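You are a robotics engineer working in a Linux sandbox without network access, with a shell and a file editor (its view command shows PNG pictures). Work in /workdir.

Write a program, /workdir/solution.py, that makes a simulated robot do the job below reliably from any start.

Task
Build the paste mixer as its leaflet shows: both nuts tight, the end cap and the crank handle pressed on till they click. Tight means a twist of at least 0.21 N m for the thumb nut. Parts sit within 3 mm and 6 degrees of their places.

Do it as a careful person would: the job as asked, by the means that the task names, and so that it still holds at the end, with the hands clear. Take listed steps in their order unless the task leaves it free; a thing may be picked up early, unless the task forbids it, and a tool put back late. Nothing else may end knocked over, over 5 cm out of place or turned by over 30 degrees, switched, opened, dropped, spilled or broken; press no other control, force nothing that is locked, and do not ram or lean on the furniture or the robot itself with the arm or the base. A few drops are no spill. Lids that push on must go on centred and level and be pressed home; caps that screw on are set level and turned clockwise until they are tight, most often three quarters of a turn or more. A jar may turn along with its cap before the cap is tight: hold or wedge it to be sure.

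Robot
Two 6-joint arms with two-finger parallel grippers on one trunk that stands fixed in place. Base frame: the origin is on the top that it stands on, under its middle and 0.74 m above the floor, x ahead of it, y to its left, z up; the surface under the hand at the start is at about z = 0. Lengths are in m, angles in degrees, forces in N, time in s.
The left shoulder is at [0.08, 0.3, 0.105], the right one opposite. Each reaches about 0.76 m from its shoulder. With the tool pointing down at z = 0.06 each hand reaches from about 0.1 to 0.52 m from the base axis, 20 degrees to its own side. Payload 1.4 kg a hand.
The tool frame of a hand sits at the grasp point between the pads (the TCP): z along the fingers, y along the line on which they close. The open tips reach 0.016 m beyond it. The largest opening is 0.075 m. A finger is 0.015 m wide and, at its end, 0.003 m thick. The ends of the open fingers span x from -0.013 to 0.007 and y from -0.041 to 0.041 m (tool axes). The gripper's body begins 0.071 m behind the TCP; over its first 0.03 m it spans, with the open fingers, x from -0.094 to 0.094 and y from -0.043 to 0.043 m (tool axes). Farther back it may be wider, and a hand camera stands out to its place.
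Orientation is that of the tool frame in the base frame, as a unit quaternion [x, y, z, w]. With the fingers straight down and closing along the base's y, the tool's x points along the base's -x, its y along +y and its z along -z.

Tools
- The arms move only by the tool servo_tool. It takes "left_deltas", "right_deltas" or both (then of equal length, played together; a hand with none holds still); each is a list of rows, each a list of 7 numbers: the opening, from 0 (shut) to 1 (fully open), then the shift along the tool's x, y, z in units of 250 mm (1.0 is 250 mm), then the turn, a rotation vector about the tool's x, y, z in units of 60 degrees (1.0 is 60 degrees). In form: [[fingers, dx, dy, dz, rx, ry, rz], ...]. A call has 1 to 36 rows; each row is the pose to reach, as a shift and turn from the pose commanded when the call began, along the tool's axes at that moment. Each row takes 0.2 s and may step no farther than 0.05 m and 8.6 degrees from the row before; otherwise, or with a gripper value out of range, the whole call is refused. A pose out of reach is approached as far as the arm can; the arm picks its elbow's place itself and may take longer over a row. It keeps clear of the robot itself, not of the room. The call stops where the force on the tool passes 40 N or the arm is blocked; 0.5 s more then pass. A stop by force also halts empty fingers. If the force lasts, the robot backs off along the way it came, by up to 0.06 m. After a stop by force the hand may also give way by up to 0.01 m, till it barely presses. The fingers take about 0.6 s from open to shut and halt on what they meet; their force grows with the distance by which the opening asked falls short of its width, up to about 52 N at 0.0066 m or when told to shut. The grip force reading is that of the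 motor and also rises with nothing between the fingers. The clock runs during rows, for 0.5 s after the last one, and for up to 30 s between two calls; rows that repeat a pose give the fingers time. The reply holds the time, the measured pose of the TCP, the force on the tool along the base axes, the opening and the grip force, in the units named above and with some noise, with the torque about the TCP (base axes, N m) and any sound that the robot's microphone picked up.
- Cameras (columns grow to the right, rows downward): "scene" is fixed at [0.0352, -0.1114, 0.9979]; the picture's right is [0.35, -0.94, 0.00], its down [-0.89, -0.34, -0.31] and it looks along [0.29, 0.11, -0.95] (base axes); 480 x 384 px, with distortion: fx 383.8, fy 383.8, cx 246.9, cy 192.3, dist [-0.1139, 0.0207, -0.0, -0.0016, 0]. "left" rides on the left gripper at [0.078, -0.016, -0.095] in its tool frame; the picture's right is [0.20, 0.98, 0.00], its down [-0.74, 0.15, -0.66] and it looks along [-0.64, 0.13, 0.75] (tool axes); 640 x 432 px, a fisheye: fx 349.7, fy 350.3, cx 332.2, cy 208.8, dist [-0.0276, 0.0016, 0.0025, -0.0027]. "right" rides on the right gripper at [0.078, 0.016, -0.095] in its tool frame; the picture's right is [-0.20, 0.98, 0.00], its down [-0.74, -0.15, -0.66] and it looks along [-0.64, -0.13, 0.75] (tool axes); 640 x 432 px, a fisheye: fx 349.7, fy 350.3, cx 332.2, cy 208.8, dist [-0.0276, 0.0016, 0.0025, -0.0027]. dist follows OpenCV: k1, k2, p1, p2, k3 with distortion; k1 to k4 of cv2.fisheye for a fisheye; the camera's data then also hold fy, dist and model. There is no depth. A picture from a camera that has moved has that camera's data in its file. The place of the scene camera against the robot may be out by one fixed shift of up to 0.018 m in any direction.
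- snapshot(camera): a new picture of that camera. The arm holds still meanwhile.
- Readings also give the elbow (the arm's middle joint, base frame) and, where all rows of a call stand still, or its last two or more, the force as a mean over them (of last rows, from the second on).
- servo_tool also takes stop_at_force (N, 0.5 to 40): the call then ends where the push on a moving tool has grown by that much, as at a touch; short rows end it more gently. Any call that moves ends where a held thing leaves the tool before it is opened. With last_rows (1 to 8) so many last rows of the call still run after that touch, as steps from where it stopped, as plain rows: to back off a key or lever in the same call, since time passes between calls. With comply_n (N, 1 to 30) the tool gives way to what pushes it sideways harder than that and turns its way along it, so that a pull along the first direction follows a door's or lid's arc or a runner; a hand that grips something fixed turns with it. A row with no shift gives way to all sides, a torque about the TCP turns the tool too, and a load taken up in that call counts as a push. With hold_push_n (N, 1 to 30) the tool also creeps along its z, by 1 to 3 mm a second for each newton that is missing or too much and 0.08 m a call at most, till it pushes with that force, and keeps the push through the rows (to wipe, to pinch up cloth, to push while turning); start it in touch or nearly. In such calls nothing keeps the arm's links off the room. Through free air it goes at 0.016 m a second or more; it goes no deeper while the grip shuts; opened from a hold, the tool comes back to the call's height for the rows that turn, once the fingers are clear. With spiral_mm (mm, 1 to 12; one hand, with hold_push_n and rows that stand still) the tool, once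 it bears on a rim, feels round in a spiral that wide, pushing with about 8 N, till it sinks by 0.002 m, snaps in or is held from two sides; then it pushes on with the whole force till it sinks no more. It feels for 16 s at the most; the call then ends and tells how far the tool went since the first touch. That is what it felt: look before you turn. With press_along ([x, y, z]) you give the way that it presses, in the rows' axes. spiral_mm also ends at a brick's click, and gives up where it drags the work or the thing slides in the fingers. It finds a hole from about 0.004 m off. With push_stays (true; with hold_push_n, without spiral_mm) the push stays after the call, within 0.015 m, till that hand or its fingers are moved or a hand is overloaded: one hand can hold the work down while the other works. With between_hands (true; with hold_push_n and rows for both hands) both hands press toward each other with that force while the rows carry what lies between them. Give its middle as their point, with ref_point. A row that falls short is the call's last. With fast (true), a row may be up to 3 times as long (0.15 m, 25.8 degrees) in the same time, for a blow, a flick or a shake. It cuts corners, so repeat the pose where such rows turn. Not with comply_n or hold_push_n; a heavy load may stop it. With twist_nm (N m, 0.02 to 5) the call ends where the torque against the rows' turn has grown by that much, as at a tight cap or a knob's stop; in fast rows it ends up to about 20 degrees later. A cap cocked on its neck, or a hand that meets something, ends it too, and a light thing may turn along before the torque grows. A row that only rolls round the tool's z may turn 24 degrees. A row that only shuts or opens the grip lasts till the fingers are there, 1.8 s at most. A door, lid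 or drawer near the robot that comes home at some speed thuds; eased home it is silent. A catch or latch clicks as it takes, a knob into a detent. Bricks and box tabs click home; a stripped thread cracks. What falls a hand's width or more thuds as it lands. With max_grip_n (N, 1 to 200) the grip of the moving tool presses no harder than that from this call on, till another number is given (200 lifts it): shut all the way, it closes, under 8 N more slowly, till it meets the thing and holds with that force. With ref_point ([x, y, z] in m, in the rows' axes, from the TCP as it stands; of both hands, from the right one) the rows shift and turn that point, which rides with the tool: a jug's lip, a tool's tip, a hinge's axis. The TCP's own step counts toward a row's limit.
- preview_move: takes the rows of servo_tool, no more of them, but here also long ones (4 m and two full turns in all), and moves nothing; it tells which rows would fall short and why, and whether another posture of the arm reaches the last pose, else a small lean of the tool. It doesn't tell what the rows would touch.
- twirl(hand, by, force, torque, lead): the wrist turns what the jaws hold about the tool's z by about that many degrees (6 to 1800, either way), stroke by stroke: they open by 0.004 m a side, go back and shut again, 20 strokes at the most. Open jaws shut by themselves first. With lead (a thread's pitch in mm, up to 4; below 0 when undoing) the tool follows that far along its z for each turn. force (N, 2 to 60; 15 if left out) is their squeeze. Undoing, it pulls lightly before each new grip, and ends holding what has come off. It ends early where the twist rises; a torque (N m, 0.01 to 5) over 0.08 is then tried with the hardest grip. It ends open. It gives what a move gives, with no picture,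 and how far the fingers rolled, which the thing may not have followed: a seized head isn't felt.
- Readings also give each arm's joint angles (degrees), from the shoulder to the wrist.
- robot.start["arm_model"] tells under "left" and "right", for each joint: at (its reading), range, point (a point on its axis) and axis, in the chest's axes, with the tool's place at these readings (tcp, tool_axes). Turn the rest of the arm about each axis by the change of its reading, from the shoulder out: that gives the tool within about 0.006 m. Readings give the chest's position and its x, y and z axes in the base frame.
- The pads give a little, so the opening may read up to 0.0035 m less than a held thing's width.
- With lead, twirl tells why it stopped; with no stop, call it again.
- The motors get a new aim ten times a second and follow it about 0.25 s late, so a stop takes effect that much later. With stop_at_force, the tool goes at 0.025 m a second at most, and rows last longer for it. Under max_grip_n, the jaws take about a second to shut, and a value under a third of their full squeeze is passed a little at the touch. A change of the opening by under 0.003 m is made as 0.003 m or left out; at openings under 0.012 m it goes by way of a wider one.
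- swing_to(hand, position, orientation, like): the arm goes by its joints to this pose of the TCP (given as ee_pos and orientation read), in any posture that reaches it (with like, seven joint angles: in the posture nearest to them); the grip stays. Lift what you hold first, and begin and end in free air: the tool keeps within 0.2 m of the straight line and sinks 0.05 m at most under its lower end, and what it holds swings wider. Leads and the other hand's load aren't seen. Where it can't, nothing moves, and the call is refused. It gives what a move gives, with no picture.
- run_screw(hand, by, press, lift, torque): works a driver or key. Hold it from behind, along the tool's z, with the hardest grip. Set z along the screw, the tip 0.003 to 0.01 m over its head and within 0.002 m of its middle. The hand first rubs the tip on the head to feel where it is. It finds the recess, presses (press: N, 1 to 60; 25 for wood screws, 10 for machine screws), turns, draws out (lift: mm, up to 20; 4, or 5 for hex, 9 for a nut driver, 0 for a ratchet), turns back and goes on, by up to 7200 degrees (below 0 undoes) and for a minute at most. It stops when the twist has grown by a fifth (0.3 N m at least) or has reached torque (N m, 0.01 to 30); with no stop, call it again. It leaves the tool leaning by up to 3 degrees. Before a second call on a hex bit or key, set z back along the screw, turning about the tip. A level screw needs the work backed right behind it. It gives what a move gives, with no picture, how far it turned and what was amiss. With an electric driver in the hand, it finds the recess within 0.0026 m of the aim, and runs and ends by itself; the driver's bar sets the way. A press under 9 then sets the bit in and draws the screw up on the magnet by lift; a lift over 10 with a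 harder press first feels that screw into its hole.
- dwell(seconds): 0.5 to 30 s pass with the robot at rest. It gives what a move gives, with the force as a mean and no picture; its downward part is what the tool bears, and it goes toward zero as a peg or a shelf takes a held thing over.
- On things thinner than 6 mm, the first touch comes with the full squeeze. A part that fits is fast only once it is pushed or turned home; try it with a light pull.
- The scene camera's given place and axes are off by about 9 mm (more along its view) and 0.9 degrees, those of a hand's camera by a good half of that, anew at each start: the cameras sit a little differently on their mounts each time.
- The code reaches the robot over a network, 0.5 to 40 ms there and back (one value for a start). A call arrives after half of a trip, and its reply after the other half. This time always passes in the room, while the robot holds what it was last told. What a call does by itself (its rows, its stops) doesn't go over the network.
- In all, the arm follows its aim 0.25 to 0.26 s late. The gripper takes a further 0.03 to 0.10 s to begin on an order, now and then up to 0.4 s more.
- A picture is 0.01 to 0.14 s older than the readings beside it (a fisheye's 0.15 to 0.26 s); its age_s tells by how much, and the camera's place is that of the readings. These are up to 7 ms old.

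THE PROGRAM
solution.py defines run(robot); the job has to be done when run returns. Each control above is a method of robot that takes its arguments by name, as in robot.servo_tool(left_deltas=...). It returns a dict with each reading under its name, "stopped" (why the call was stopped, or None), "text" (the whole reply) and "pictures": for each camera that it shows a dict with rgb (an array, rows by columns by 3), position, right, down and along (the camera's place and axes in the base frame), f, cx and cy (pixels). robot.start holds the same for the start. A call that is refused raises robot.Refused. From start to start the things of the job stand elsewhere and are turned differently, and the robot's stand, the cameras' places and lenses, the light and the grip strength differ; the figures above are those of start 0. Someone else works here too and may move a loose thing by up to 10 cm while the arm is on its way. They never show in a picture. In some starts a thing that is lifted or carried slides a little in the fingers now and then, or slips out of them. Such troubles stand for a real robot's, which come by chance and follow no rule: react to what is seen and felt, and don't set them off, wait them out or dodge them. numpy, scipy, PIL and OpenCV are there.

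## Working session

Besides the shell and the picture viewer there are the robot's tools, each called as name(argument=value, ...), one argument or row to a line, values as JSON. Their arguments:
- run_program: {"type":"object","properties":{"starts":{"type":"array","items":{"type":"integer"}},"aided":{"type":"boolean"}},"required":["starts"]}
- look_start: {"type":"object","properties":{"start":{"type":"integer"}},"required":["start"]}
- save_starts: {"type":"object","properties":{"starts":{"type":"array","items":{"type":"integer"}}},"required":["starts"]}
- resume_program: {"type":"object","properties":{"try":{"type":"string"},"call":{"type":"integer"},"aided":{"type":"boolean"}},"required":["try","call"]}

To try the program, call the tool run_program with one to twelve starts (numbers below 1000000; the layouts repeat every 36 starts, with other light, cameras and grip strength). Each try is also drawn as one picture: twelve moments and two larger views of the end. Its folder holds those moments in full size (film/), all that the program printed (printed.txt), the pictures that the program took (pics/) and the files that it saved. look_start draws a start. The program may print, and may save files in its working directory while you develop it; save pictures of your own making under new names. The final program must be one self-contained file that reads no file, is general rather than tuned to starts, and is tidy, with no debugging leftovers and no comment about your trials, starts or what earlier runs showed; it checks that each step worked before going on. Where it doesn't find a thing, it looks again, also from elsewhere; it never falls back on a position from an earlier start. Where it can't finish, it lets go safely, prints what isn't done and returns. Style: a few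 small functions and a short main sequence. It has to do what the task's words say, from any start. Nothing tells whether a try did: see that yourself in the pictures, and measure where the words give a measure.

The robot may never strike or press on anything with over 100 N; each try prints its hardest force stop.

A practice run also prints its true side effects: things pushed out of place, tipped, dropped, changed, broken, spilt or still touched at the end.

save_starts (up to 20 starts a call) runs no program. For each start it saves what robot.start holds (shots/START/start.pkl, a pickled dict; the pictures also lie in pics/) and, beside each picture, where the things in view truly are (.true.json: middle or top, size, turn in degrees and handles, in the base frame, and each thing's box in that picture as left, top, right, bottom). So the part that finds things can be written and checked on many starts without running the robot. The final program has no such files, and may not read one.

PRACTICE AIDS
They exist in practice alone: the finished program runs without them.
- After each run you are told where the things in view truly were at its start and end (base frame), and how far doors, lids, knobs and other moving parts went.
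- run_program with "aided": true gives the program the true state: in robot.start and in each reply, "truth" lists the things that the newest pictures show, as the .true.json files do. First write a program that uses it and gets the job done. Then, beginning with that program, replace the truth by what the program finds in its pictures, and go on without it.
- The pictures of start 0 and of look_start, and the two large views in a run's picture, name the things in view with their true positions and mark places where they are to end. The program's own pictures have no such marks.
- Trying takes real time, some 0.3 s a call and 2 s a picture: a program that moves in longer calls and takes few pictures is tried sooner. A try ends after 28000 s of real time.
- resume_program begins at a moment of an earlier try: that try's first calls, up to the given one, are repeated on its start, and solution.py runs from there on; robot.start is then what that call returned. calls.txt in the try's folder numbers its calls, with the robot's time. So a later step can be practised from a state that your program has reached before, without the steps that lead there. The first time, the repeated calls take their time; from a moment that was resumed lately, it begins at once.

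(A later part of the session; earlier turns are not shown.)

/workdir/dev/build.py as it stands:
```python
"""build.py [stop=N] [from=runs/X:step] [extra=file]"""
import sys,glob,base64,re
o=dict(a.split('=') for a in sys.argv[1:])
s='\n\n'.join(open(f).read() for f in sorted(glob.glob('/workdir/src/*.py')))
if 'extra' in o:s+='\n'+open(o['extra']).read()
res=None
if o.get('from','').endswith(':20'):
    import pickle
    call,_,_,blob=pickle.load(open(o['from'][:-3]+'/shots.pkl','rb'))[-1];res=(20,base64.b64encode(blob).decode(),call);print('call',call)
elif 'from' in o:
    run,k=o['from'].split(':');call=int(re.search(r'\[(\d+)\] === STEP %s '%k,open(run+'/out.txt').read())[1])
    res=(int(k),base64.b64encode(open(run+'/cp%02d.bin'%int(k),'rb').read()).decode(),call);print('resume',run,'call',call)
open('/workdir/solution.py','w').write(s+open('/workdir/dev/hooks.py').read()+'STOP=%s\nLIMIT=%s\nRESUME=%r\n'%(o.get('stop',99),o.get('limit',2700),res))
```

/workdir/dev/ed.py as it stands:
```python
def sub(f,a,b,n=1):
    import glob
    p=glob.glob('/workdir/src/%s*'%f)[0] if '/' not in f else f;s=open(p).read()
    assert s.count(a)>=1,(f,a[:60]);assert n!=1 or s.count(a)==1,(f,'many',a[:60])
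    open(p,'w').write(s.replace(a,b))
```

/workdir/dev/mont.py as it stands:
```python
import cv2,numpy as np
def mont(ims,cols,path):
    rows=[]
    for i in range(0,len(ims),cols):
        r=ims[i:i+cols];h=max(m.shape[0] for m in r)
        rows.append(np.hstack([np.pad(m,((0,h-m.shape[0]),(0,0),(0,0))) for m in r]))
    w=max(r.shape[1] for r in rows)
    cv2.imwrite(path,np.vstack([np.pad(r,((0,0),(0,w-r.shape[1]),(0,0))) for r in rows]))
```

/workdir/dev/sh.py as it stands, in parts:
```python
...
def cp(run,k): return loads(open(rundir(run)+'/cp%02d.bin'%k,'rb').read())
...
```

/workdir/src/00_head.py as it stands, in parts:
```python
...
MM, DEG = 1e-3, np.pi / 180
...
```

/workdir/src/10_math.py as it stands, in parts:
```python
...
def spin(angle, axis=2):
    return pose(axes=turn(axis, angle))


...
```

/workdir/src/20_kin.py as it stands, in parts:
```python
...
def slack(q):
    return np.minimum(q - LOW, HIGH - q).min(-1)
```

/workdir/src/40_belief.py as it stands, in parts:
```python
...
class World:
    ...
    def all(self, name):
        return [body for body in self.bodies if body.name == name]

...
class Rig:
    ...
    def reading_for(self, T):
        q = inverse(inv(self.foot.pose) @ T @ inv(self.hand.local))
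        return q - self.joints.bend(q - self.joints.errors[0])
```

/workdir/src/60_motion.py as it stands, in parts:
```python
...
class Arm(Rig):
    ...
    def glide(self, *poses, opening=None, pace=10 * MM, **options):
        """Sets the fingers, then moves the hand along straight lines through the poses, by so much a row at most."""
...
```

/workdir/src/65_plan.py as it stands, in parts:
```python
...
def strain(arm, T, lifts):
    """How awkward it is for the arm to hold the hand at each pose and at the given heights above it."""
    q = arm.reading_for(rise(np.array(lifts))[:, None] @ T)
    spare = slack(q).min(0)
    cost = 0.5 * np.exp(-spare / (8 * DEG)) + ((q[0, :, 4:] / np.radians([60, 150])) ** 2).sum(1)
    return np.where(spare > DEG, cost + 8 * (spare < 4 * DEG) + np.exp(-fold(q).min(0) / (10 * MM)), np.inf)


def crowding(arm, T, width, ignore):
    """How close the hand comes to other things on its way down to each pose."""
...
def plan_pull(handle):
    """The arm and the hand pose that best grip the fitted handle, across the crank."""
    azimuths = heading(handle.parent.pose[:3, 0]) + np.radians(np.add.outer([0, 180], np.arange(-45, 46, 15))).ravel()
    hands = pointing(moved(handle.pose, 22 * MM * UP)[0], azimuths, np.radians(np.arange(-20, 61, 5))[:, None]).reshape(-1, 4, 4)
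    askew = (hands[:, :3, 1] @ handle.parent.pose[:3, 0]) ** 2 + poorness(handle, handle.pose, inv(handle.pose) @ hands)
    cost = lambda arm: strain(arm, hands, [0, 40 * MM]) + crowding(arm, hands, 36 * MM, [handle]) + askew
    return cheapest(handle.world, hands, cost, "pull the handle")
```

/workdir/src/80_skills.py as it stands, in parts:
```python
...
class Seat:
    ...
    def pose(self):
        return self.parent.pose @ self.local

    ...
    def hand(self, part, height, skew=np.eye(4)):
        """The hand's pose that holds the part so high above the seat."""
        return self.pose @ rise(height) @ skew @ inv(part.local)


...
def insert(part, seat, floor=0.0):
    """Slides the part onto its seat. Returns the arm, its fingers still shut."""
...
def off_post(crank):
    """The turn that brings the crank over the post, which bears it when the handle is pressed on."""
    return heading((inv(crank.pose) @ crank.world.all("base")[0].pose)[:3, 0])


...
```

```bash
cd /workdir && cat src/60_motion.py src/70_look.py; diff -r bak/src_056 src | head -200
```

```text
# ---------------------------------------------------------------- moving

WIDEST = 75 * MM
ROW_UNITS, ROW_LIMITS = spread(250, 60), np.array([45 * MM, 8.2 * DEG])


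def hand_balls(width):
    """Balls (x, y, z, radius) that cover the hand with its camera, in the tool frame."""
    balls = [[x, y, -84 - x / 14, 24 - x / 42] for x in (-6, -32, -58, -84) for y in (-33, 0, 33)]
    balls += [[-44, 0, -125, 44], [86, 12, -105, 23], [86, -12, -105, 23]]
    balls += [[x, 0, -115, 18] for x in (10, 35, 60)]
    for z in (14.5, 10, 5, -1, -8, -16, -25, -35, -46, -58):
        back, front, face, thick = (np.interp(z, FINGER[:, 0], column) for column in FINGER.T[1:])
        across = np.linspace(back + thick / 2, front - thick / 2, int((front - back) / max(5, 0.9 * thick)) + 1)
        balls += [[x, side * (width / MM / 2 + face + thick / 2), z, thick * 0.55] for x in across for side in (1, -1)]
    return np.array(balls) * MM


def arm_balls(q):
    """Centres of balls that cover the elbow, the wrist and the motor that stands out from it."""
    points, axes, _ = chain(q)
    return np.concatenate([points[..., 2:5, :], points[..., 4:, :] - [[0.04], [0.07]] * axes[..., 4:5, :]], -2)


def room(world, points, radii, ignore=()):
    """The least gap between each set of balls and the table or any body."""
    gaps = points[..., 2].copy()
    for body in world.bodies:
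        if body.known and body not in ignore:
            local = moved(inv(body.pose), points)
            near = (np.abs(local - body.middle) - body.size / 2).max(-1) < radii + 20 * MM
            for solid in body.solids if near.any() else []:
                gaps[near] = np.minimum(gaps[near], solid.gap(local[near]))
    return np.minimum((gaps - radii).min(-1), 20 * MM)


def aloofness(points):
    """How far points are from the zones round its trunk and its arms' feet that the robot keeps its hands out of."""
    beyond = lambda points, corner: norm(np.maximum(np.abs(points) - np.array(corner) * MM, 0), axis=-1)
    foot = np.abs(points) - [0.06, 0.3, 0]
    return np.min([beyond(points, [30, 30, 30]), beyond(foot, [25, 99, 42]), beyond(foot, [0, 0, 117]) - 39 * MM], 0) - 21 * MM


def through(points):
    """Closely spaced joint angles along straight legs."""
    legs = [np.linspace(a, b, int(norm((b - a) * [3, 3, 3, 2, 2, 1]) / (5 * DEG)) + 2)[1:] for a, b in zip(points, points[1:])]
    return np.vstack([points[0], *legs])


def thinned(path):
    """As few of the poses as the limits for one row allow."""
    kept = [path[0]]
    for here, beyond in zip(path[1:], path[2:]):
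        if (norm(to_twist(inv(kept[-1]) @ beyond).reshape(2, 3), axis=1) > ROW_LIMITS).any():
            kept.append(here)
    return np.array(kept[1:] + [path[-1]])


class Arm(Rig):
    """Moves one arm. Poses are true ones, in the base frame; aim is the pose last commanded, as the motors read."""

    def __init__(self, world, robot, side):
        super().__init__(world, side)
        self.robot, self.opening, self.load, self.blocked = robot, WIDEST, None, []
        self.mirror = np.array([self.sign, 1, 1, 1, self.sign, self.sign])
        self.read(robot.start)
        self.aim, self.lead, self.adrift = forward(self.reading), np.zeros(6), False

    def read(self, reply):
        tool = pose(reply[self.side + "_ee_pos"], Rotation.from_quat(reply[self.side + "_orientation"]).as_matrix())
        self.reply, self.reading, self.width = reply, inverse(inv(self.root) @ tool), reply[self.side + "_grip_width"]
        self.assume(self.reading, self.width)

    def ask(self, control, **arguments):
        try:
            reply = control(**arguments)
        except self.robot.Refused as refusal:
            raise Setback(str(refusal))
        self.world.clicks += any(sound in str(reply.get("heard")) for sound in ("snap", "click"))
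        return reply

    def snap(self):
        """Pictures are a little older than the readings, so the arm comes to rest first."""
        self.read(self.ask(self.robot.dwell, seconds=0.5))
        self.view = View(self, self.ask(self.robot.snapshot, camera=self.side)["pictures"][self.side])
        return self.view

    def play(self, path, **options):
        """Sends poses as rows. Returns why the arm stopped early, if it did."""
        for poses in np.array_split(path, -(-len(path) // 36)):
            rows = np.c_[np.full(len(poses), self.opening / WIDEST), to_twist(inv(self.aim) @ poses) / ROW_UNITS]
            self.read(self.ask(self.robot.servo_tool, **{self.side + "_deltas": rows.tolist()}, **options))
            if self.reply["stopped"] or "out of reach" in self.reply["text"]:
                self.aim, self.adrift = forward(self.reading), True
                return self.reply["stopped"] or "out of reach"
            self.aim = poses[-1]
        return None

    def follow(self, points, **options):
        return self.play(thinned(forward(through([inverse(self.aim), *points]))), **options)

    def room(self, T, width=None, ignore=(), laden=True):
        balls = hand_balls(max(self.width, self.opening) if width is None else width)
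        own = (aloofness(moved(self.root @ forward(self.reading_for(T)), balls[:, :3])) - balls[:, 3]).min(-1)
        if self.load and laden:
            balls = np.vstack([balls, np.insert(moved(self.load.local, self.load.points), 3, self.load.sway, 1)])
        joints = moved(self.foot.pose, arm_balls(inverse(inv(self.foot.pose) @ T)))
        points, radii = np.concatenate([moved(T, balls[:, :3]), joints], -2), np.r_[balls[:, 3], 60 * MM, [42 * MM] * 4]
        return np.minimum(own, room(self.world, points, radii, (self.hand, *self.fingers, self.load, *ignore)))

    def route(self, goal):
        """Joint angles to pass on a free way to the goal; the detour grows until there is one."""
        start = inverse(self.aim)
        gaps = lambda q: np.minimum(self.room(self.pose_at(q)), 12 * MM + 0.2 * fold(q))
        ends = gaps(np.array([start, goal]))
        for k, detour in enumerate(np.linspace(0, 1, 330) ** 0.7):
            shares = np.array([[RANDOM.uniform(0, 0.4)], [RANDOM.uniform(0.6, 1)]])
            sideways = RANDOM.normal([0, -40, -10, 0, 0, 0] if k % 4 else 0, [15, 20, 25, 20, 15, 15], (2, 6)) * DEG
            points = [start, *np.clip(start + shares * (goal - start) + detour * sideways, LOW + DEG, HIGH - DEG), goal]
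            path = through(points)
            places = forward(path)[:, :3, 3]
            away = norm(places[:, None] - places[[0, -1]], axis=2)
            if (gaps(path) > np.minimum((ends - MM + 0.15 * away).min(1), 12 * MM)).all():
                return points[1:]
        return None

    def travel(self, goal):
        self.lead = np.zeros(6)
        self.get_clear()
        way = self.route(goal)
        stopped = self.follow(way) if way else "no free way for the arm"
        if stopped:
            if not self.load:
                self.blocked.append(self.pose_at(goal))
            raise Setback(stopped)
        if self.adrift:
            T = self.root @ self.aim
            note("drift", show(inv(self.aim) @ forward(self.reading)))  #DEV
            self.read(self.ask(self.robot.swing_to, hand=self.side, like=self.reply[self.side + "_joint angles"],
                               position=T[:3, 3].tolist(), orientation=Rotation.from_matrix(T[:3, :3]).as_quat().tolist()))
            note("after", show(inv(self.aim) @ forward(self.reading)))  #DEV
            self.adrift = False
        self.expect_at(self.pose_at(goal), 1.8)

    def expect_at(self, T, lag=0.6):
        """Backs off if the hand is farther from the pose than the joints' lag, in degrees, accounts for."""
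        allowed = 6 * MM + lag * DEG * norm((T - self.root)[:3, 3])
        if self.adrift or norm((self.hand.pose - T)[:3, 3] * [0.7, 0.7, 1]) > allowed:
            self.lead = np.zeros(6)
            self.blocked.append(T)
            self.lift(5 * MM)
            raise Setback("something is in the arm's way")

    def glide(self, *poses, opening=None, pace=10 * MM, **options):
        """Sets the fingers, then moves the hand along straight lines through the poses, by so much a row at most."""
        path = [self.aim]
        if opening is not None:
            path, self.opening = 2 * path, min(opening, WIDEST)
        for T in poses:
            q = self.reading_for(T) + self.lead
            start, goal = path[-1], forward(np.clip(q, LOW, HIGH))
            if norm((goal - forward(q))[:3, 3]) > 6 * MM:
                raise Setback("the arm does not reach so far")
            twist = to_twist(inv(start) @ goal)
            count = int(max(norm(twist[:3]) / pace, norm(twist[3:]) / ROW_LIMITS[1] / (3 if options.get("fast") else 1))) + 1
            path += list(start @ from_twist(np.outer(np.arange(1, count + 1) / count, twist)))
        return self.play(np.array(path[1:]), **options)

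    def leaning(self, T, force):
        """The pose to make for, so that the hand exerts a force while something holds it at T."""
        q = self.reading_for(T)
        return self.pose_at(q + lead_for(q, force))

    def lift(self, height, **options):
        """Raises the hand by so much, or as far as the arm reaches."""
        poses = rise(np.linspace(0, height, 9)) @ self.hand.pose
        reached = np.cumprod(slack(self.reading_for(poses[1:])) > 0)
        self.glide(poses[reached.sum()], pace=15 * MM, **options)

    def get_clear(self):
        """Raises the hand, and what it holds, off the posts and out from between things."""
        heights = np.arange(0, 131, 10) * MM
        gaps = np.minimum(self.room(rise(heights) @ self.hand.pose), 12 * MM)
        passable = np.cumprod(gaps > min(gaps[0], 3 * MM) - 3 * MM)
        height = heights[np.where(passable, gaps - 0.01 * heights, -np.inf).argmax()]
        if height:
            self.lift(height)

    def settle(self, T, within):
        """Goes to the pose and leads the command until friction leaves the hand's load close enough, seen from above."""
        load = self.load.local if self.load else np.eye(4)
        for _ in range(7):
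            held_back = self.glide(T) or norm((self.aim - forward(self.reading))[:3, 3]) > 6.5 * MM
            if held_back or norm(((self.hand.pose - T) @ load)[:3, 3] * [1, 1, 0.4]) < within:
                break
            self.lead = np.clip(self.lead + 0.5 * (self.reading_for(T) - self.reading), -1.5 * DEG, 1.5 * DEG)

    def park(self):
        """Draws the arm back, and outward as far as the wall allows."""
        goals = np.radians([[yaw, -40, 112, 84, 0, 0] for yaw in (25, 10)]) * self.mirror
        goal = goals[self.room(self.pose_at(goals), WIDEST).argmax()]
        if norm(goal - self.reading) > 5 * DEG:
            self.travel(goal)

    @property
    def empty(self):
        return self.width < 1.8 * MM

    @property
    def pads(self):
        return self.hand.pose @ pose(PAD)

    @property
    def other(self):
        return next(arm for arm in self.world.arms if arm is not self)
# ---------------------------------------------------------------- looking

SWEEP = ([(yaw, -35, 108, 84, 0, 0) for yaw in (25, 0, -25, -50)]
         + [(-10, -25, 100, 84, -25, roll) for roll in (-45, -90)]
         + [(yaw, -25, 100, 84, 25, -90) for yaw in (-25, 5, 35, 65, 95)]
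         + [(yaw, 12, 70, 80, -25, 90) for yaw in (20, 0, -20, -40, -60)]
         + [(-65, -15, 95, 84, -20, 100)])


def sweep(arm, stray, earlier=()):
    """Pictures of the whole table from high above, but for those taken earlier. The arm strays by so many degrees."""
    views = []
    arm.other.park()
    arm.opening = 20 * MM
    for yaw, *others in SWEEP:
        goal = np.radians([yaw + RANDOM.uniform(-stray, stray), *others]) * arm.mirror
        fresh = all(view.arm is not arm or norm(view.reading - goal) > 10 * DEG for view in earlier)
        if fresh and arm.room(arm.pose_at(goal)) > 19 * MM:
            arm.travel(goal)
            views.append(arm.snap())
    arm.park()
    return views


def sight_fingers(arm):
    """Finds how the camera sits on the hand, from the fingers against the wall."""
    arm.follow([np.radians([0, 5, 70, 75, 0, 0]), np.radians([-10, -40, 90, 50, 0, 0]) * arm.mirror])
    for opening in (75, 50, 28):
        arm.glide(opening=opening * MM)
        view = arm.snap()
        shares = [match(view, finger)[0] for finger in arm.fingers]
        note("fingers", np.round(shares, 2))  #DEV
    arm.park()


def add_obstacle(world, solids, T=np.eye(4)):
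    obstacle = Body(world, "obstacle", solids, known=True)
    obstacle.local = T
    return obstacle


def landmark(body, views, doubt, near=None):
    """Finds a large thing that lies across in front of the robot."""
    world, before = body.world, body.world.saved()
    across = [T @ spin(np.pi * (T[1, 0] > 0)) for T in guesses(body, views, near) if abs(T[0, 0]) < 0.6][:3]
    best = 0.6, before
    for T in (T @ pose([slide * doubt * MM, 0, 0]) for slide in (0, -2, 2, -4, 4) for T in across):
        if best[0] < 0.8:
            world.restore(before)
            lay(body, T, doubt, 5)
            shares = [match(view, body)[0] for view in best_views(body, views, 20)]
            note(body.name, np.round(shares, 2))  #DEV
            best = max(best, (np.median(shares[:8] or 0), world.saved()), key=lambda outcome: outcome[0])
    world.restore(best[1])
    world.now()
    if best[1] is before:
        raise Setback("the %s is nowhere to be seen" % body.name)


def side_wall(views, nearest):
    """How far to the left the dark line runs where table and wall meet."""
    strip = cv2.GaussianBlur(top_view(views, 0)[np.abs(MAP_X - 0.35) < 0.2, :, 0], (0, 0), 2)
    profile = np.median(cv2.erode(strip, np.ones((1, 5))), 0)
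    return max(nearest, MAP_Y[np.where(np.abs(MAP_Y - nearest - 0.1) < 0.1, profile, np.inf).argmin()])


def map_clutter(world, views):
    """Notes whatever else of wood or copper stands about."""
    plan = top_view(views, 12 * MM)
    known = np.uint8(taken(world))
    brown = np.uint8(likeness(plan[..., 1:], (tone(WOOD) - tone(GREY))[1:]) > 0.75) & ~known
    fringe = cv2.dilate(known, np.ones((9, 9)))
    tall = cv2.morphologyEx(brown, cv2.MORPH_OPEN, np.ones((13, 13)))
    for mask, height in ((tall, 100), (brown & ~cv2.dilate(tall, np.ones((9, 9))), 12)):
        for contour in cv2.findContours(mask, cv2.RETR_EXTERNAL, cv2.CHAIN_APPROX_SIMPLE)[0]:
            if np.ptp(contour, axis=0).max() * CELL > 45 * MM and not fringe[contour[..., 1], contour[..., 0]].all():
                add_obstacle(world, [Solid(GLOSS, [0, height], (contour[:, 0, ::-1] * CELL + [MAP_X[0], MAP_Y[0]]) / MM)])


def survey(world, stray):
    """Calibrates both arms on the mixer's base, then finds the walls and the parts."""
    base, leaflet = world.all("base")[0], world.all("leaflet")[0]
    base.known = False
    for arm in world.arms:
        sight_fingers(arm)
    views = [view for arm in world.arms for view in sweep(arm, stray)]
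    landmark(base, views, 15)
    base.fitted = True
    landmark(leaflet, views, 30, base.centre + [0.3, 0, 0])
    left = side_wall(views, leaflet.centre[1] + 0.5)
    world.wall.local[1, 3], world.area = left - 0.01, (MAP_Y < left - 0.03) & (MAP_Y > left - 1.13)
    add_obstacle(world, WALL, pose([leaflet.centre[0] + 0.1, 0, 0]))
    world.now()
    for view in sweep(world.arms[0], 0, views):
        match(view, base)
        views.append(view)
    twins = world.all("cap") + world.all("bush")
    for body in world.bodies:
        if not body.known and body not in twins:
            locate(body, views)
    tell_apart(twins, views)
    map_clutter(world, views)
    world.bare = world.area & ~plot(world.all("deck") + world.all("cover"))
    world.now()


def match_mixer(view):
    """Matches the mixer, which may have been nudged. Returns the matched share."""
    mixer = view.arm.world.framework
    in_sight = sum(Outline(view, body).length for body in mixer) > 200
    jolts = {mixer[0]: spread([2, 2, 0], [0, 0, 1]), view.arm.hand: spread([2, 2, 1], 0.6)}
    share = track(view, mixer, jolts, enough=0.5 * in_sight)
    return share if in_sight else 1.0


def look(arm):
    return match_mixer(arm.snap())


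def viewpoints(arm, place, distance, steepest=10, flattest=60):
    """Joint angles from which the camera has a free sight of a place, the nearest first."""
    count = 3000
    T = pointing(0 * UP, RANDOM.uniform(-np.pi, np.pi, count), RANDOM.uniform(-35, 45, count) * DEG)
    T = T @ spin(RANDOM.uniform(-50, 50, count) * DEG, 0)
    eye, spot = np.moveaxis(moved(T @ arm.camera.local, np.array([0 * UP, distance * unit(np.array([0, -0.27, 1]))])), 1, 0)
    T[:, :3, 3] += place - spot
    q, slope = arm.reading_for(T), np.arccos((eye - spot)[:, 2] / distance) / DEG
    good = np.flatnonzero((slack(q) > 3 * DEG) & (fold(q) > 0) & (slope > steepest) & (slope < flattest))[:150]
    good = good[arm.room(T[good]) > 15 * MM]
    good = good[np.argsort(norm(q[good] - arm.reading, axis=1))]
    return q[good], (place + eye - spot)[good]


def views_of(arm, place, distance, count, ignore=(), **slopes):
    """Pictures of a place from different sides."""
    views, (options, eyes) = [], viewpoints(arm, place, distance, **slopes)
    while len(views) < count and len(options):
        apart = 0.0
        if backdrop(arm.world, eyes[0], 0.9 * place + 0.1 * eyes[:1], (arm.hand, *arm.fingers, *ignore))[0][0]:
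            arm.other.park()
            arm.travel(options[0])
            views.append(arm.snap())
            apart = 0.5 * distance
        others = norm(eyes - eyes[0], axis=1) > apart
        options, eyes = options[others], eyes[others]
    return views


def sight_bowl(bowl, seat, within):
    """Looks at the bowl from above, and from further heights if it seems to stand off its seat by more than so much."""
    arm, offsets = bowl.world.nearest_arm(bowl.centre), []
    for distance, viewer in ((0.2, arm), (0.25, arm), (0.25, arm.other), (0.28, arm)):
        for view in views_of(viewer, bowl.centre, distance, 1, arm.world.bodies, steepest=0, flattest=10):
            match_mixer(view)
            offsets.append(rim_offset(view, bowl, seat))
            note("   rim", viewer.side, offsets[-1] / MM)  #DEV
        if offsets and norm(np.median(offsets, 0)) < within:
            break
    if not offsets:
        raise Setback("no camera gets above the bowl")
    bowl.put(seat.parent, seat.pose @ pose(np.median(offsets, 0)), spread(0.5, 0.3))


def find_mixer(arm):
    base = arm.world.all("base")[0]
    views = views_of(arm, base.centre * [1, 1, 0], 0.36, 4, arm.world.bodies, flattest=45)
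    landmark(base, views, 15, base.centre)


def look_for(part, place, distance):
    """Searches for the part round a place or, given none, all over the table."""
    if place is None:
        views = [view for arm in part.world.arms for view in sweep(arm, 8)]
    else:
        arm = part.world.nearest_arm(place)
        arm.other.park()
        views = views_of(arm, place, distance, 3, [part], steepest=20 if part.known else 10, flattest=45)
    if views:
        locate(part, views, place)
        part.world.now()
    return part.known


def look_closer(part):
    """Tells whether closer looks agree on where the part is."""
    for _ in range(3):
        before = part.centre
        if not look_for(part, before, 0.19) or norm(part.centre - before) < 7 * MM:
            return part.known
    part.known = False
    return False


def find(part):
    """Looks for a part that is not where it was thought: near that place, behind the stand, on the mixer, all over."""
    world, before = part.world, part.centre
    places = [before * [1, 1, 0] + 20 * MM * UP] if norm(before[:2]) > 50 * MM else []
    places += [stand.centre + [0.07, 0, 0] for stand in world.all("stand") if stand.known]
    places += [base.centre * [1, 1, 2] for base in world.all("base") if part.handled]
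    part.known = part.fitted = False
    if not any(look_for(part, place, 0.26) and (not part.handled or look_closer(part)) for place in places + [None]):
        raise Setback("the %s is nowhere to be seen" % part.name)
    part.trusted = norm(part.centre - before) < 6 * MM
diff -r bak/src_056/55_find.py src/55_find.py
199,200c199,200
< def sight_crank(view, seat, riders=(), least=0.5):
<     """The crank turns freely, so it is looked for round its shaft, with whatever rides on its pin."""
---
> def sight_crank(view, seat, *riders):
>     """The crank turns freely and its shaft rocks, so it is looked for all round, with its cap and what rides on its pin."""
202,204c202,206
<     before, hub = world.saved(), pose(drive.local[:3, 3])
<     best = least, before
<     for angle in np.radians(np.arange(-90, 91, 6)):
---
>     cap, before, hub = world.all("cap")[0], world.saved(), pose(drive.local[:3, 3])
>     best = 0.5, before
>     for angle in np.radians(sorted(range(-90, 91, 6), key=abs)):
>         if best[0] > 0.7 and abs(angle) > 9 * DEG:
>             break
206,208c208,211
<         drive.local = hub @ spin(angle) @ inv(hub) @ drive.local
<         drive.loosen(spread(0, [0.5, 0.5, 3]))
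<         crank.loosen(spread(0.3, [1.5, 2, 0]))
---
>         drive.local = hub @ spin(angle) @ inv(hub) @ drive.local @ spin(heading(crank.local[:3, 0]))
>         drive.loosen(spread(0, [1.2, 1.5, 3]))
>         cap.put(drive, drive.pose @ rise(60 * MM), spread(0.2, 0.5))
>         crank.put(drive, drive.pose @ rise(49 * MM) @ spin(3 * DEG, 1), spread(0.3, [1.2, 1, 0]))
211c214
<         share = pooled([match(view, body, 0.4) for body in (crank, *riders)])
---
>         share = pooled([match(view, body, 0.4) for body in (cap, crank, *riders)][1:])
217,220c220,221
< def sight_rim(view, bowl, seat):
<     """Finds the bowl near its seat by its rim, which is a dark ring when seen from straight above."""
<     for body in bowl.world.framework:
<         match(view, body)
---
> def rim_offset(view, bowl, seat):
>     """How far the bowl is off its seat, going by its rim, which is a dark ring when seen from straight above."""
226c227
<     bowl.put(seat.parent, seat.pose @ pose(shifts[brightness.argmin(), 0]), spread(0.5, 0.3))
---
>     return shifts[brightness.argmin(), 0]
diff -r bak/src_056/60_motion.py src/60_motion.py
143c143
<         self.expect_at(self.pose_at(goal))
---
>         self.expect_at(self.pose_at(goal), 1.8)
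145,148c145,148
<     def expect_at(self, T):
<         """Backs off if the hand is farther from the pose than friction and its load account for."""
<         allowed = 6 * MM + (1.8 if self.load else 0.6) * DEG * norm((T - self.root)[:3, 3])
<         if self.adrift or norm((self.hand.pose - T)[:3, 3]) > allowed:
---
>     def expect_at(self, T, lag=0.6):
>         """Backs off if the hand is farther from the pose than the joints' lag, in degrees, accounts for."""
>         allowed = 6 * MM + lag * DEG * norm((T - self.root)[:3, 3])
>         if self.adrift or norm((self.hand.pose - T)[:3, 3] * [0.7, 0.7, 1]) > allowed:
diff -r bak/src_056/70_look.py src/70_look.py
107,109c107,109
< def look(arm):
<     """Takes a picture and matches the mixer, which may have been nudged. Returns the matched share."""
<     mixer, view = arm.world.framework, arm.snap()
---
> def match_mixer(view):
>     """Matches the mixer, which may have been nudged. Returns the matched share."""
>     mixer = view.arm.world.framework
111c111
<     jolts = {mixer[0]: spread([2, 2, 0], [0, 0, 1]), arm.hand: spread([2, 2, 1], 0.6)}
---
>     jolts = {mixer[0]: spread([2, 2, 0], [0, 0, 1]), view.arm.hand: spread([2, 2, 1], 0.6)}
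115a116,119
> def look(arm):
>     return match_mixer(arm.snap())
> 
> 
145,146c149,151
< def view_from_above(body):
<     arm = body.world.nearest_arm(body.centre)
---
> def sight_bowl(bowl, seat, within):
>     """Looks at the bowl from above, and from further heights if it seems to stand off its seat by more than so much."""
>     arm, offsets = bowl.world.nearest_arm(bowl.centre), []
148,150c153,161
<         for view in views_of(viewer, body.centre, distance, 1, arm.world.bodies, steepest=0, flattest=10):
<             return view
<     raise Setback("no camera gets above the " + body.name)
---
>         for view in views_of(viewer, bowl.centre, distance, 1, arm.world.bodies, steepest=0, flattest=10):
>             match_mixer(view)
>             offsets.append(rim_offset(view, bowl, seat))
>             note("   rim", viewer.side, offsets[-1] / MM)  #DEV
>         if offsets and norm(np.median(offsets, 0)) < within:
>             break
>     if not offsets:
>         raise Setback("no camera gets above the bowl")
>     bowl.put(seat.parent, seat.pose @ pose(np.median(offsets, 0)), spread(0.5, 0.3))
diff -r bak/src_056/80_skills.py src/80_skills.py
105,114d104
< def sight_bearer(view, seat):
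<     """Matches the part that the seat is on, which has some play or, if it is the crank, may have swung round."""
<     bearer, swings = seat.parent, seat.parent.name == "crank"
<     bearer.loosen(spread([0.3, 0.3, 0], [0.3, 0.3, 2 if swings else 0.3]))
<     share = track(view, [bearer], {bearer: spread([1.5, 1.5, 0.3], [2, 2, 4 * (bearer.name not in ROUND)])})
<     if swings and share < 0.6:
<         sight_crank(view, seat, least=max(0.5, share + 0.15))
<     note("  parent %.2f" % match(view, bearer, 9)[0], show(bearer.local), err(bearer))  #DEV
< 
< 
120,121c110,115
<     if seat.parent.name not in FRAMEWORK:
<         sight_bearer(arm.view, seat)
---
>     if seat.parent.name == "crank":
>         sight_crank(arm.view, seat)
>     elif seat.parent.name not in FRAMEWORK:
>         seat.parent.loosen(spread([0.3, 0.3, 0], 0.3))
>         track(arm.view, [seat.parent], {seat.parent: spread([1.5, 1.5, 0.3], [2, 2, 4 * (seat.parent.name not in ROUND)])})
>     if seat.parent.name not in FRAMEWORK: note("  parent %.2f" % match(arm.view, seat.parent, 9)[0], show(seat.parent.local), err(seat.parent))  #DEV
263c257
<         sight_bearer(arm.view, seat)
---
>         sight_crank(arm.view, seat)
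278c272
<         sight_crank(arm.view, seat, [part])
---
>         sight_crank(arm.view, seat, part)
328c322
<         sight_rim(view_from_above(bowl), bowl, seat)
---
>         sight_bowl(bowl, seat, within)
330c324
<         if norm(seat.offset(bowl)) < max(within, (1.2 + tries / 6) * MM):
---
>         if norm(seat.offset(bowl)) < within:
332a327
>         within = (1.4 + tries / 6) * MM
```

```bash
cd /workdir && cat dev/ed.py && cat > /tmp/e.py <<'E'
import sys; sys.path.insert(0,'/workdir/dev')
from ed import sub
sub('80','norm(shift) > 12 * MM:','norm(shift) > (11 + force / 8) * MM:')
sub('65','''def plan_pull(handle):
    """The arm and the hand pose that best grip the fitted handle, across the crank."""''','''def plan_pull(handle, pull):
    """The arm and the hand pose that best grip the fitted handle, across the crank, to move it by the pull."""''')
sub('65','''    cost = lambda arm: strain(arm, hands, [0, 40 * MM]) + crowding(arm, hands, 36 * MM, [handle]) + askew
''','''    awkward = lambda arm: np.maximum(strain(arm, hands, [0, 40 * MM]), strain(arm, pull @ hands, [0]).clip(0, 20))
    cost = lambda arm: awkward(arm) + crowding(arm, hands, 36 * MM, [handle]) + askew
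''')
sub('80','''    arm, T = plan_pull(handle)
    crank, handle.trusted = seat.parent, True
''','''    crank, handle.trusted = seat.parent, True
    pull = lambda: crank.pose @ spin(off_post(crank)) @ spin(-7 * DEG, 1) @ inv(crank.pose)
    arm, T = plan_pull(handle, pull())
''')
sub('80','''    arm.glide(crank.pose @ spin(off_post(crank)) @ spin(-7 * DEG, 1) @ inv(crank.pose) @ arm.hand.pose, pace=2 * MM)''','''    arm.glide(pull() @ arm.hand.pose, pace=2 * MM)''')
E
python3 /tmp/e.py; python3 dev/build.py limit=5000; ls runs/05[3458]*/cp18.bin | wc -l; head -20 dev/sh18.py
```

```text
def sub(f,a,b,n=1):
    import glob
    p=glob.glob('/workdir/src/%s*'%f)[0] if '/' not in f else f;s=open(p).read()
    assert s.count(a)>=1,(f,a[:60]);assert n!=1 or s.count(a)==1,(f,'many',a[:60])
    open(p,'w').write(s.replace(a,b))
18
import sys;sys.path.insert(0,'/workdir/dev')
from sh import *
for k,d in enumerate(sorted(glob.glob('/workdir/runs/031_start*'))[:8]):
  for st in (3,17):
    w=cp(d,st);bowl=w.all('bowl')[0];seat=Seat(w.all('base')[0],0,16,10);o=turn(2,k*np.pi/4)@[.004,0,0];bowl.local=seat.local@pose(o)
    print(o/MM,end=' ');plan_nudge(bowl,seat)
```

```bash
cd /workdir && cat dev/sh.py; cat > dev/pull.py <<'E'
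import sys;sys.path.insert(0,'/workdir/dev')
from sh import *
for d in sorted(glob.glob('/workdir/runs/05[3458]_start*')):
    import os
    if not os.path.exists(d+'/cp18.bin'): continue
    w=cp(d,18);h=w.all('handle')[0];crank=w.all('crank')[0];drive=crank.parent;keep=drive.local
    out=[]
    for sw in (0,-15,15):
        drive.local=keep@spin(sw*DEG)
        pull=crank.pose@spin(off_post(crank))@spin(-7*DEG,1)@inv(crank.pose)
        r=[]
        for p in (np.eye(4),pull):
            try:
                arm,T=plan_pull(h,p); r.append('%s%5.1f'%(arm.side[0],slack(arm.reading_for(pull@T))/DEG))
            except Setback: r.append('none')
        out.append('/'.join(r))
    print('>>',d[-12:],out)
E
python3 dev/pull.py | grep '>>'
```

```text
"""sh.py RUN cols size  call[:name[:name..]] ...   (name '-' = whole picture; suffix ! = no fit)"""
import sys,pickle,glob,time,os;sys.path.insert(0,'/workdir/dev')
os.environ['OMP_NUM_THREADS']='1'
from mont import mont
for f in sorted(glob.glob('/workdir/src/*.py'))+['/workdir/dev/hooks.py']:exec(compile(open(f).read(),f,'exec'))
np.set_printoptions(precision=2,suppress=True,linewidth=200,legacy='1.25')
note=print
def rundir(r): return r if r!='.' and os.path.isdir(r) else sorted(glob.glob('/workdir/runs/%s*'%r))[-1] if r!='.' else sorted(glob.glob('/workdir/runs/*'))[-1]
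_S={}
def shots(run):
    run=rundir(run)
    if run not in _S:
        s=pickle.load(open(run+'/shots.pkl','rb'))
        fs=sorted((f for f in glob.glob(run+'/pics/*.png') if 'scene' not in f),key=lambda f:int(os.path.basename(f).split('_')[0]))[-len(s):]
        _S[run]={x[0]:(*x,f) for x,f in zip(s,fs)}
    return _S[run]
def state(run,call,world=None):
    c,side,meta,blob,f=shots(run)[call];assert side in f,(side,f)
    w=loads(blob);arm=next(a for a in w.arms if a.side==side)
    if world is not None:
        b=next(a for a in world.arms if a.side==side);b.reading,b.width=arm.reading,arm.width;b.assume(b.reading,b.width);w,arm=world,b
    return w,View(arm,dict(meta,rgb=cv2.imread(f)[:,:,::-1]))
def draw(view,body,size=300,fit=True,extra=None):
    o=Outline(view,body)
    if o.length<25:return np.zeros((size,size,3),np.uint8)
    sh=o.fit((body.doubt(view.arm.camera)+(0 if extra is None else np.diag(extra**2)))*(1 if fit else 1e-6))
    px,_=o.placed(o.twist);c=(px.min(0)+px.max(0))/2;h=int(np.ptp(px,axis=0).max()*.6)+12;s=size/2/h
    im=cv2.getRectSubPix(np.uint8(255*np.clip(o.view.rgb/200,0,1)**.7),(2*h,2*h),tuple(map(float,c)))[:,:,::-1];im=cv2.resize(im,(size,size),interpolation=cv2.INTER_CUBIC)
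    for u,g in zip(px,o.good):cv2.circle(im,tuple((((u-c)*s+size/2-.5)*16).astype(int)),14,(0,255,0) if g else (255,0,255),-1,cv2.LINE_AA,4)
    im=np.ascontiguousarray(im[::-1,::-1]);cv2.putText(im,'%s %.2f'%(body.name,sh),(3,14),0,.5,(0,255,255),1);return im
def nearest(w,v,name):
    return min((b for b in w.bodies if b.name.startswith(name.replace('_',' '))),key=lambda b:norm(b.centre-v.arm.hand.pose[:3,3])+(not b.known))
def whole(v,size):
    im=np.uint8(255*np.clip(v.rgb/200,0,1)**.7)[::-1,::-1,::-1];return np.ascontiguousarray(cv2.resize(im,(size*640//432,size),interpolation=cv2.INTER_AREA if size<432 else cv2.INTER_CUBIC))
def cp(run,k): return loads(open(rundir(run)+'/cp%02d.bin'%k,'rb').read())
def survey_views(run,w):
    import re
    end=int(re.search(r'\[(\d+)\] === STEP 0',open(rundir(run)+'/out.txt').read())[1])
    return [state(run,c,w)[1] for c in list(shots(run))[6:] if c<=end]
def plan_image(views,h=0):
    p=top_view(views,h);rgb=np.exp((p+tone(GREY))@inv(OPPONENT).T)-12
    return np.ascontiguousarray(np.uint8(255*np.clip(rgb/200,0,1)**.7)[:,:,::-1])
def topx(p): return np.int32((np.atleast_2d(p)[:,1::-1]-[MAP_Y[0],MAP_X[0]])/CELL)
if __name__=='__main__':
    ims=[];size=int(sys.argv[3])
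    for a in sys.argv[4:]:
        c,*names=a.split(':');w,v=state(sys.argv[1],int(c))
        for n in names or ['-']:
            im=whole(v,size) if n=='-' else draw(v,nearest(w,v,n.strip('!')),size,n[-1]!='!')
            cv2.putText(im,c,(3,size-6),0,.5,(0,255,255),1);ims.append(im)
    mont(ims,int(sys.argv[2]),'/workdir/view/m.png')
def overlay(w,v,names=None):
    im=whole(v,432)
    for b in w.bodies:
        if b.known and (b.fitted or b is v.arm.load if names is None else b.name in names):
            o=Outline(v,b)
            if o.length:
                for u in o.placed(np.zeros(6))[0]:cv2.circle(im,(int(639.5-u[0]),int(431.5-u[1])),0 if b.name!='base' else 1,(0,255,0),-1)
    return im
>> 054_start415 ['r 11.6/r 11.6', 'r 12.4/r 12.4', 'r 14.4/r 14.4']
>> 054_start420 ['l 13.8/l 13.8', 'l 14.8/l 14.8', 'l  5.8/l  8.6']
>> 054_start423 ['r 10.7/r 10.7', 'r 11.6/r 11.6', 'l 27.5/l 20.7']
>> 055_start425 ['r 14.6/r 14.6', 'r 11.4/r 11.4', 'r 16.3/r 16.3']
>> 055_start426 ['r 13.3/r 13.3', 'r  5.0/r 14.6', 'l 23.6/l 23.6']
>> 055_start427 ['r 10.8/r 10.8', 'r 12.8/r 12.8', 'l 27.2/r 11.9']
>> 055_start428 ['l 13.7/l 13.7', 'l 11.4/l 11.4', 'l 16.6/l 16.6']
>> 055_start430 ['r 14.1/r 14.1', 'r 11.9/r 11.9', 'r 15.1/r 15.1']
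>> 055_start434 ['l 27.4/l 27.4', 'r 13.6/r 13.6', 'l 26.5/l 26.5']
>> 055_start436 ['r 14.7/r 14.7', 'r 13.1/r 13.1', 'r  7.7/r 18.3']
>> 055_start437 ['r 15.6/r 15.6', 'r  8.0/r  8.0', 'r 18.2/r 18.2']
>> 055_start439 ['r 11.4/r 11.4', 'r 12.4/r 12.4', 'r 13.6/r 13.6']
>> 055_start456 ['l 14.0/l 14.0', 'l 15.2/l 15.2', 'l  6.0/l  8.7']
>> 055_start458 ['r 14.8/r 14.8', 'r  9.1/r 16.3', 'r 12.9/r 12.9']
>> 055_start460 ['r 12.5/r 12.5', 'r  7.8/r  7.8', 'l 23.7/l 23.7']
>> 058_start474 ['r 13.5/r 13.5', 'r  6.3/r 15.5', 'l 21.6/l 21.6']
>> 058_start482 ['r 12.8/r 12.8', 'r 14.4/r 14.4', 'l 30.1/l 30.1']
>> 058_start496 ['r 12.5/r 12.5', 'r  9.0/r  9.0', 'l 23.9/l 23.9']
```

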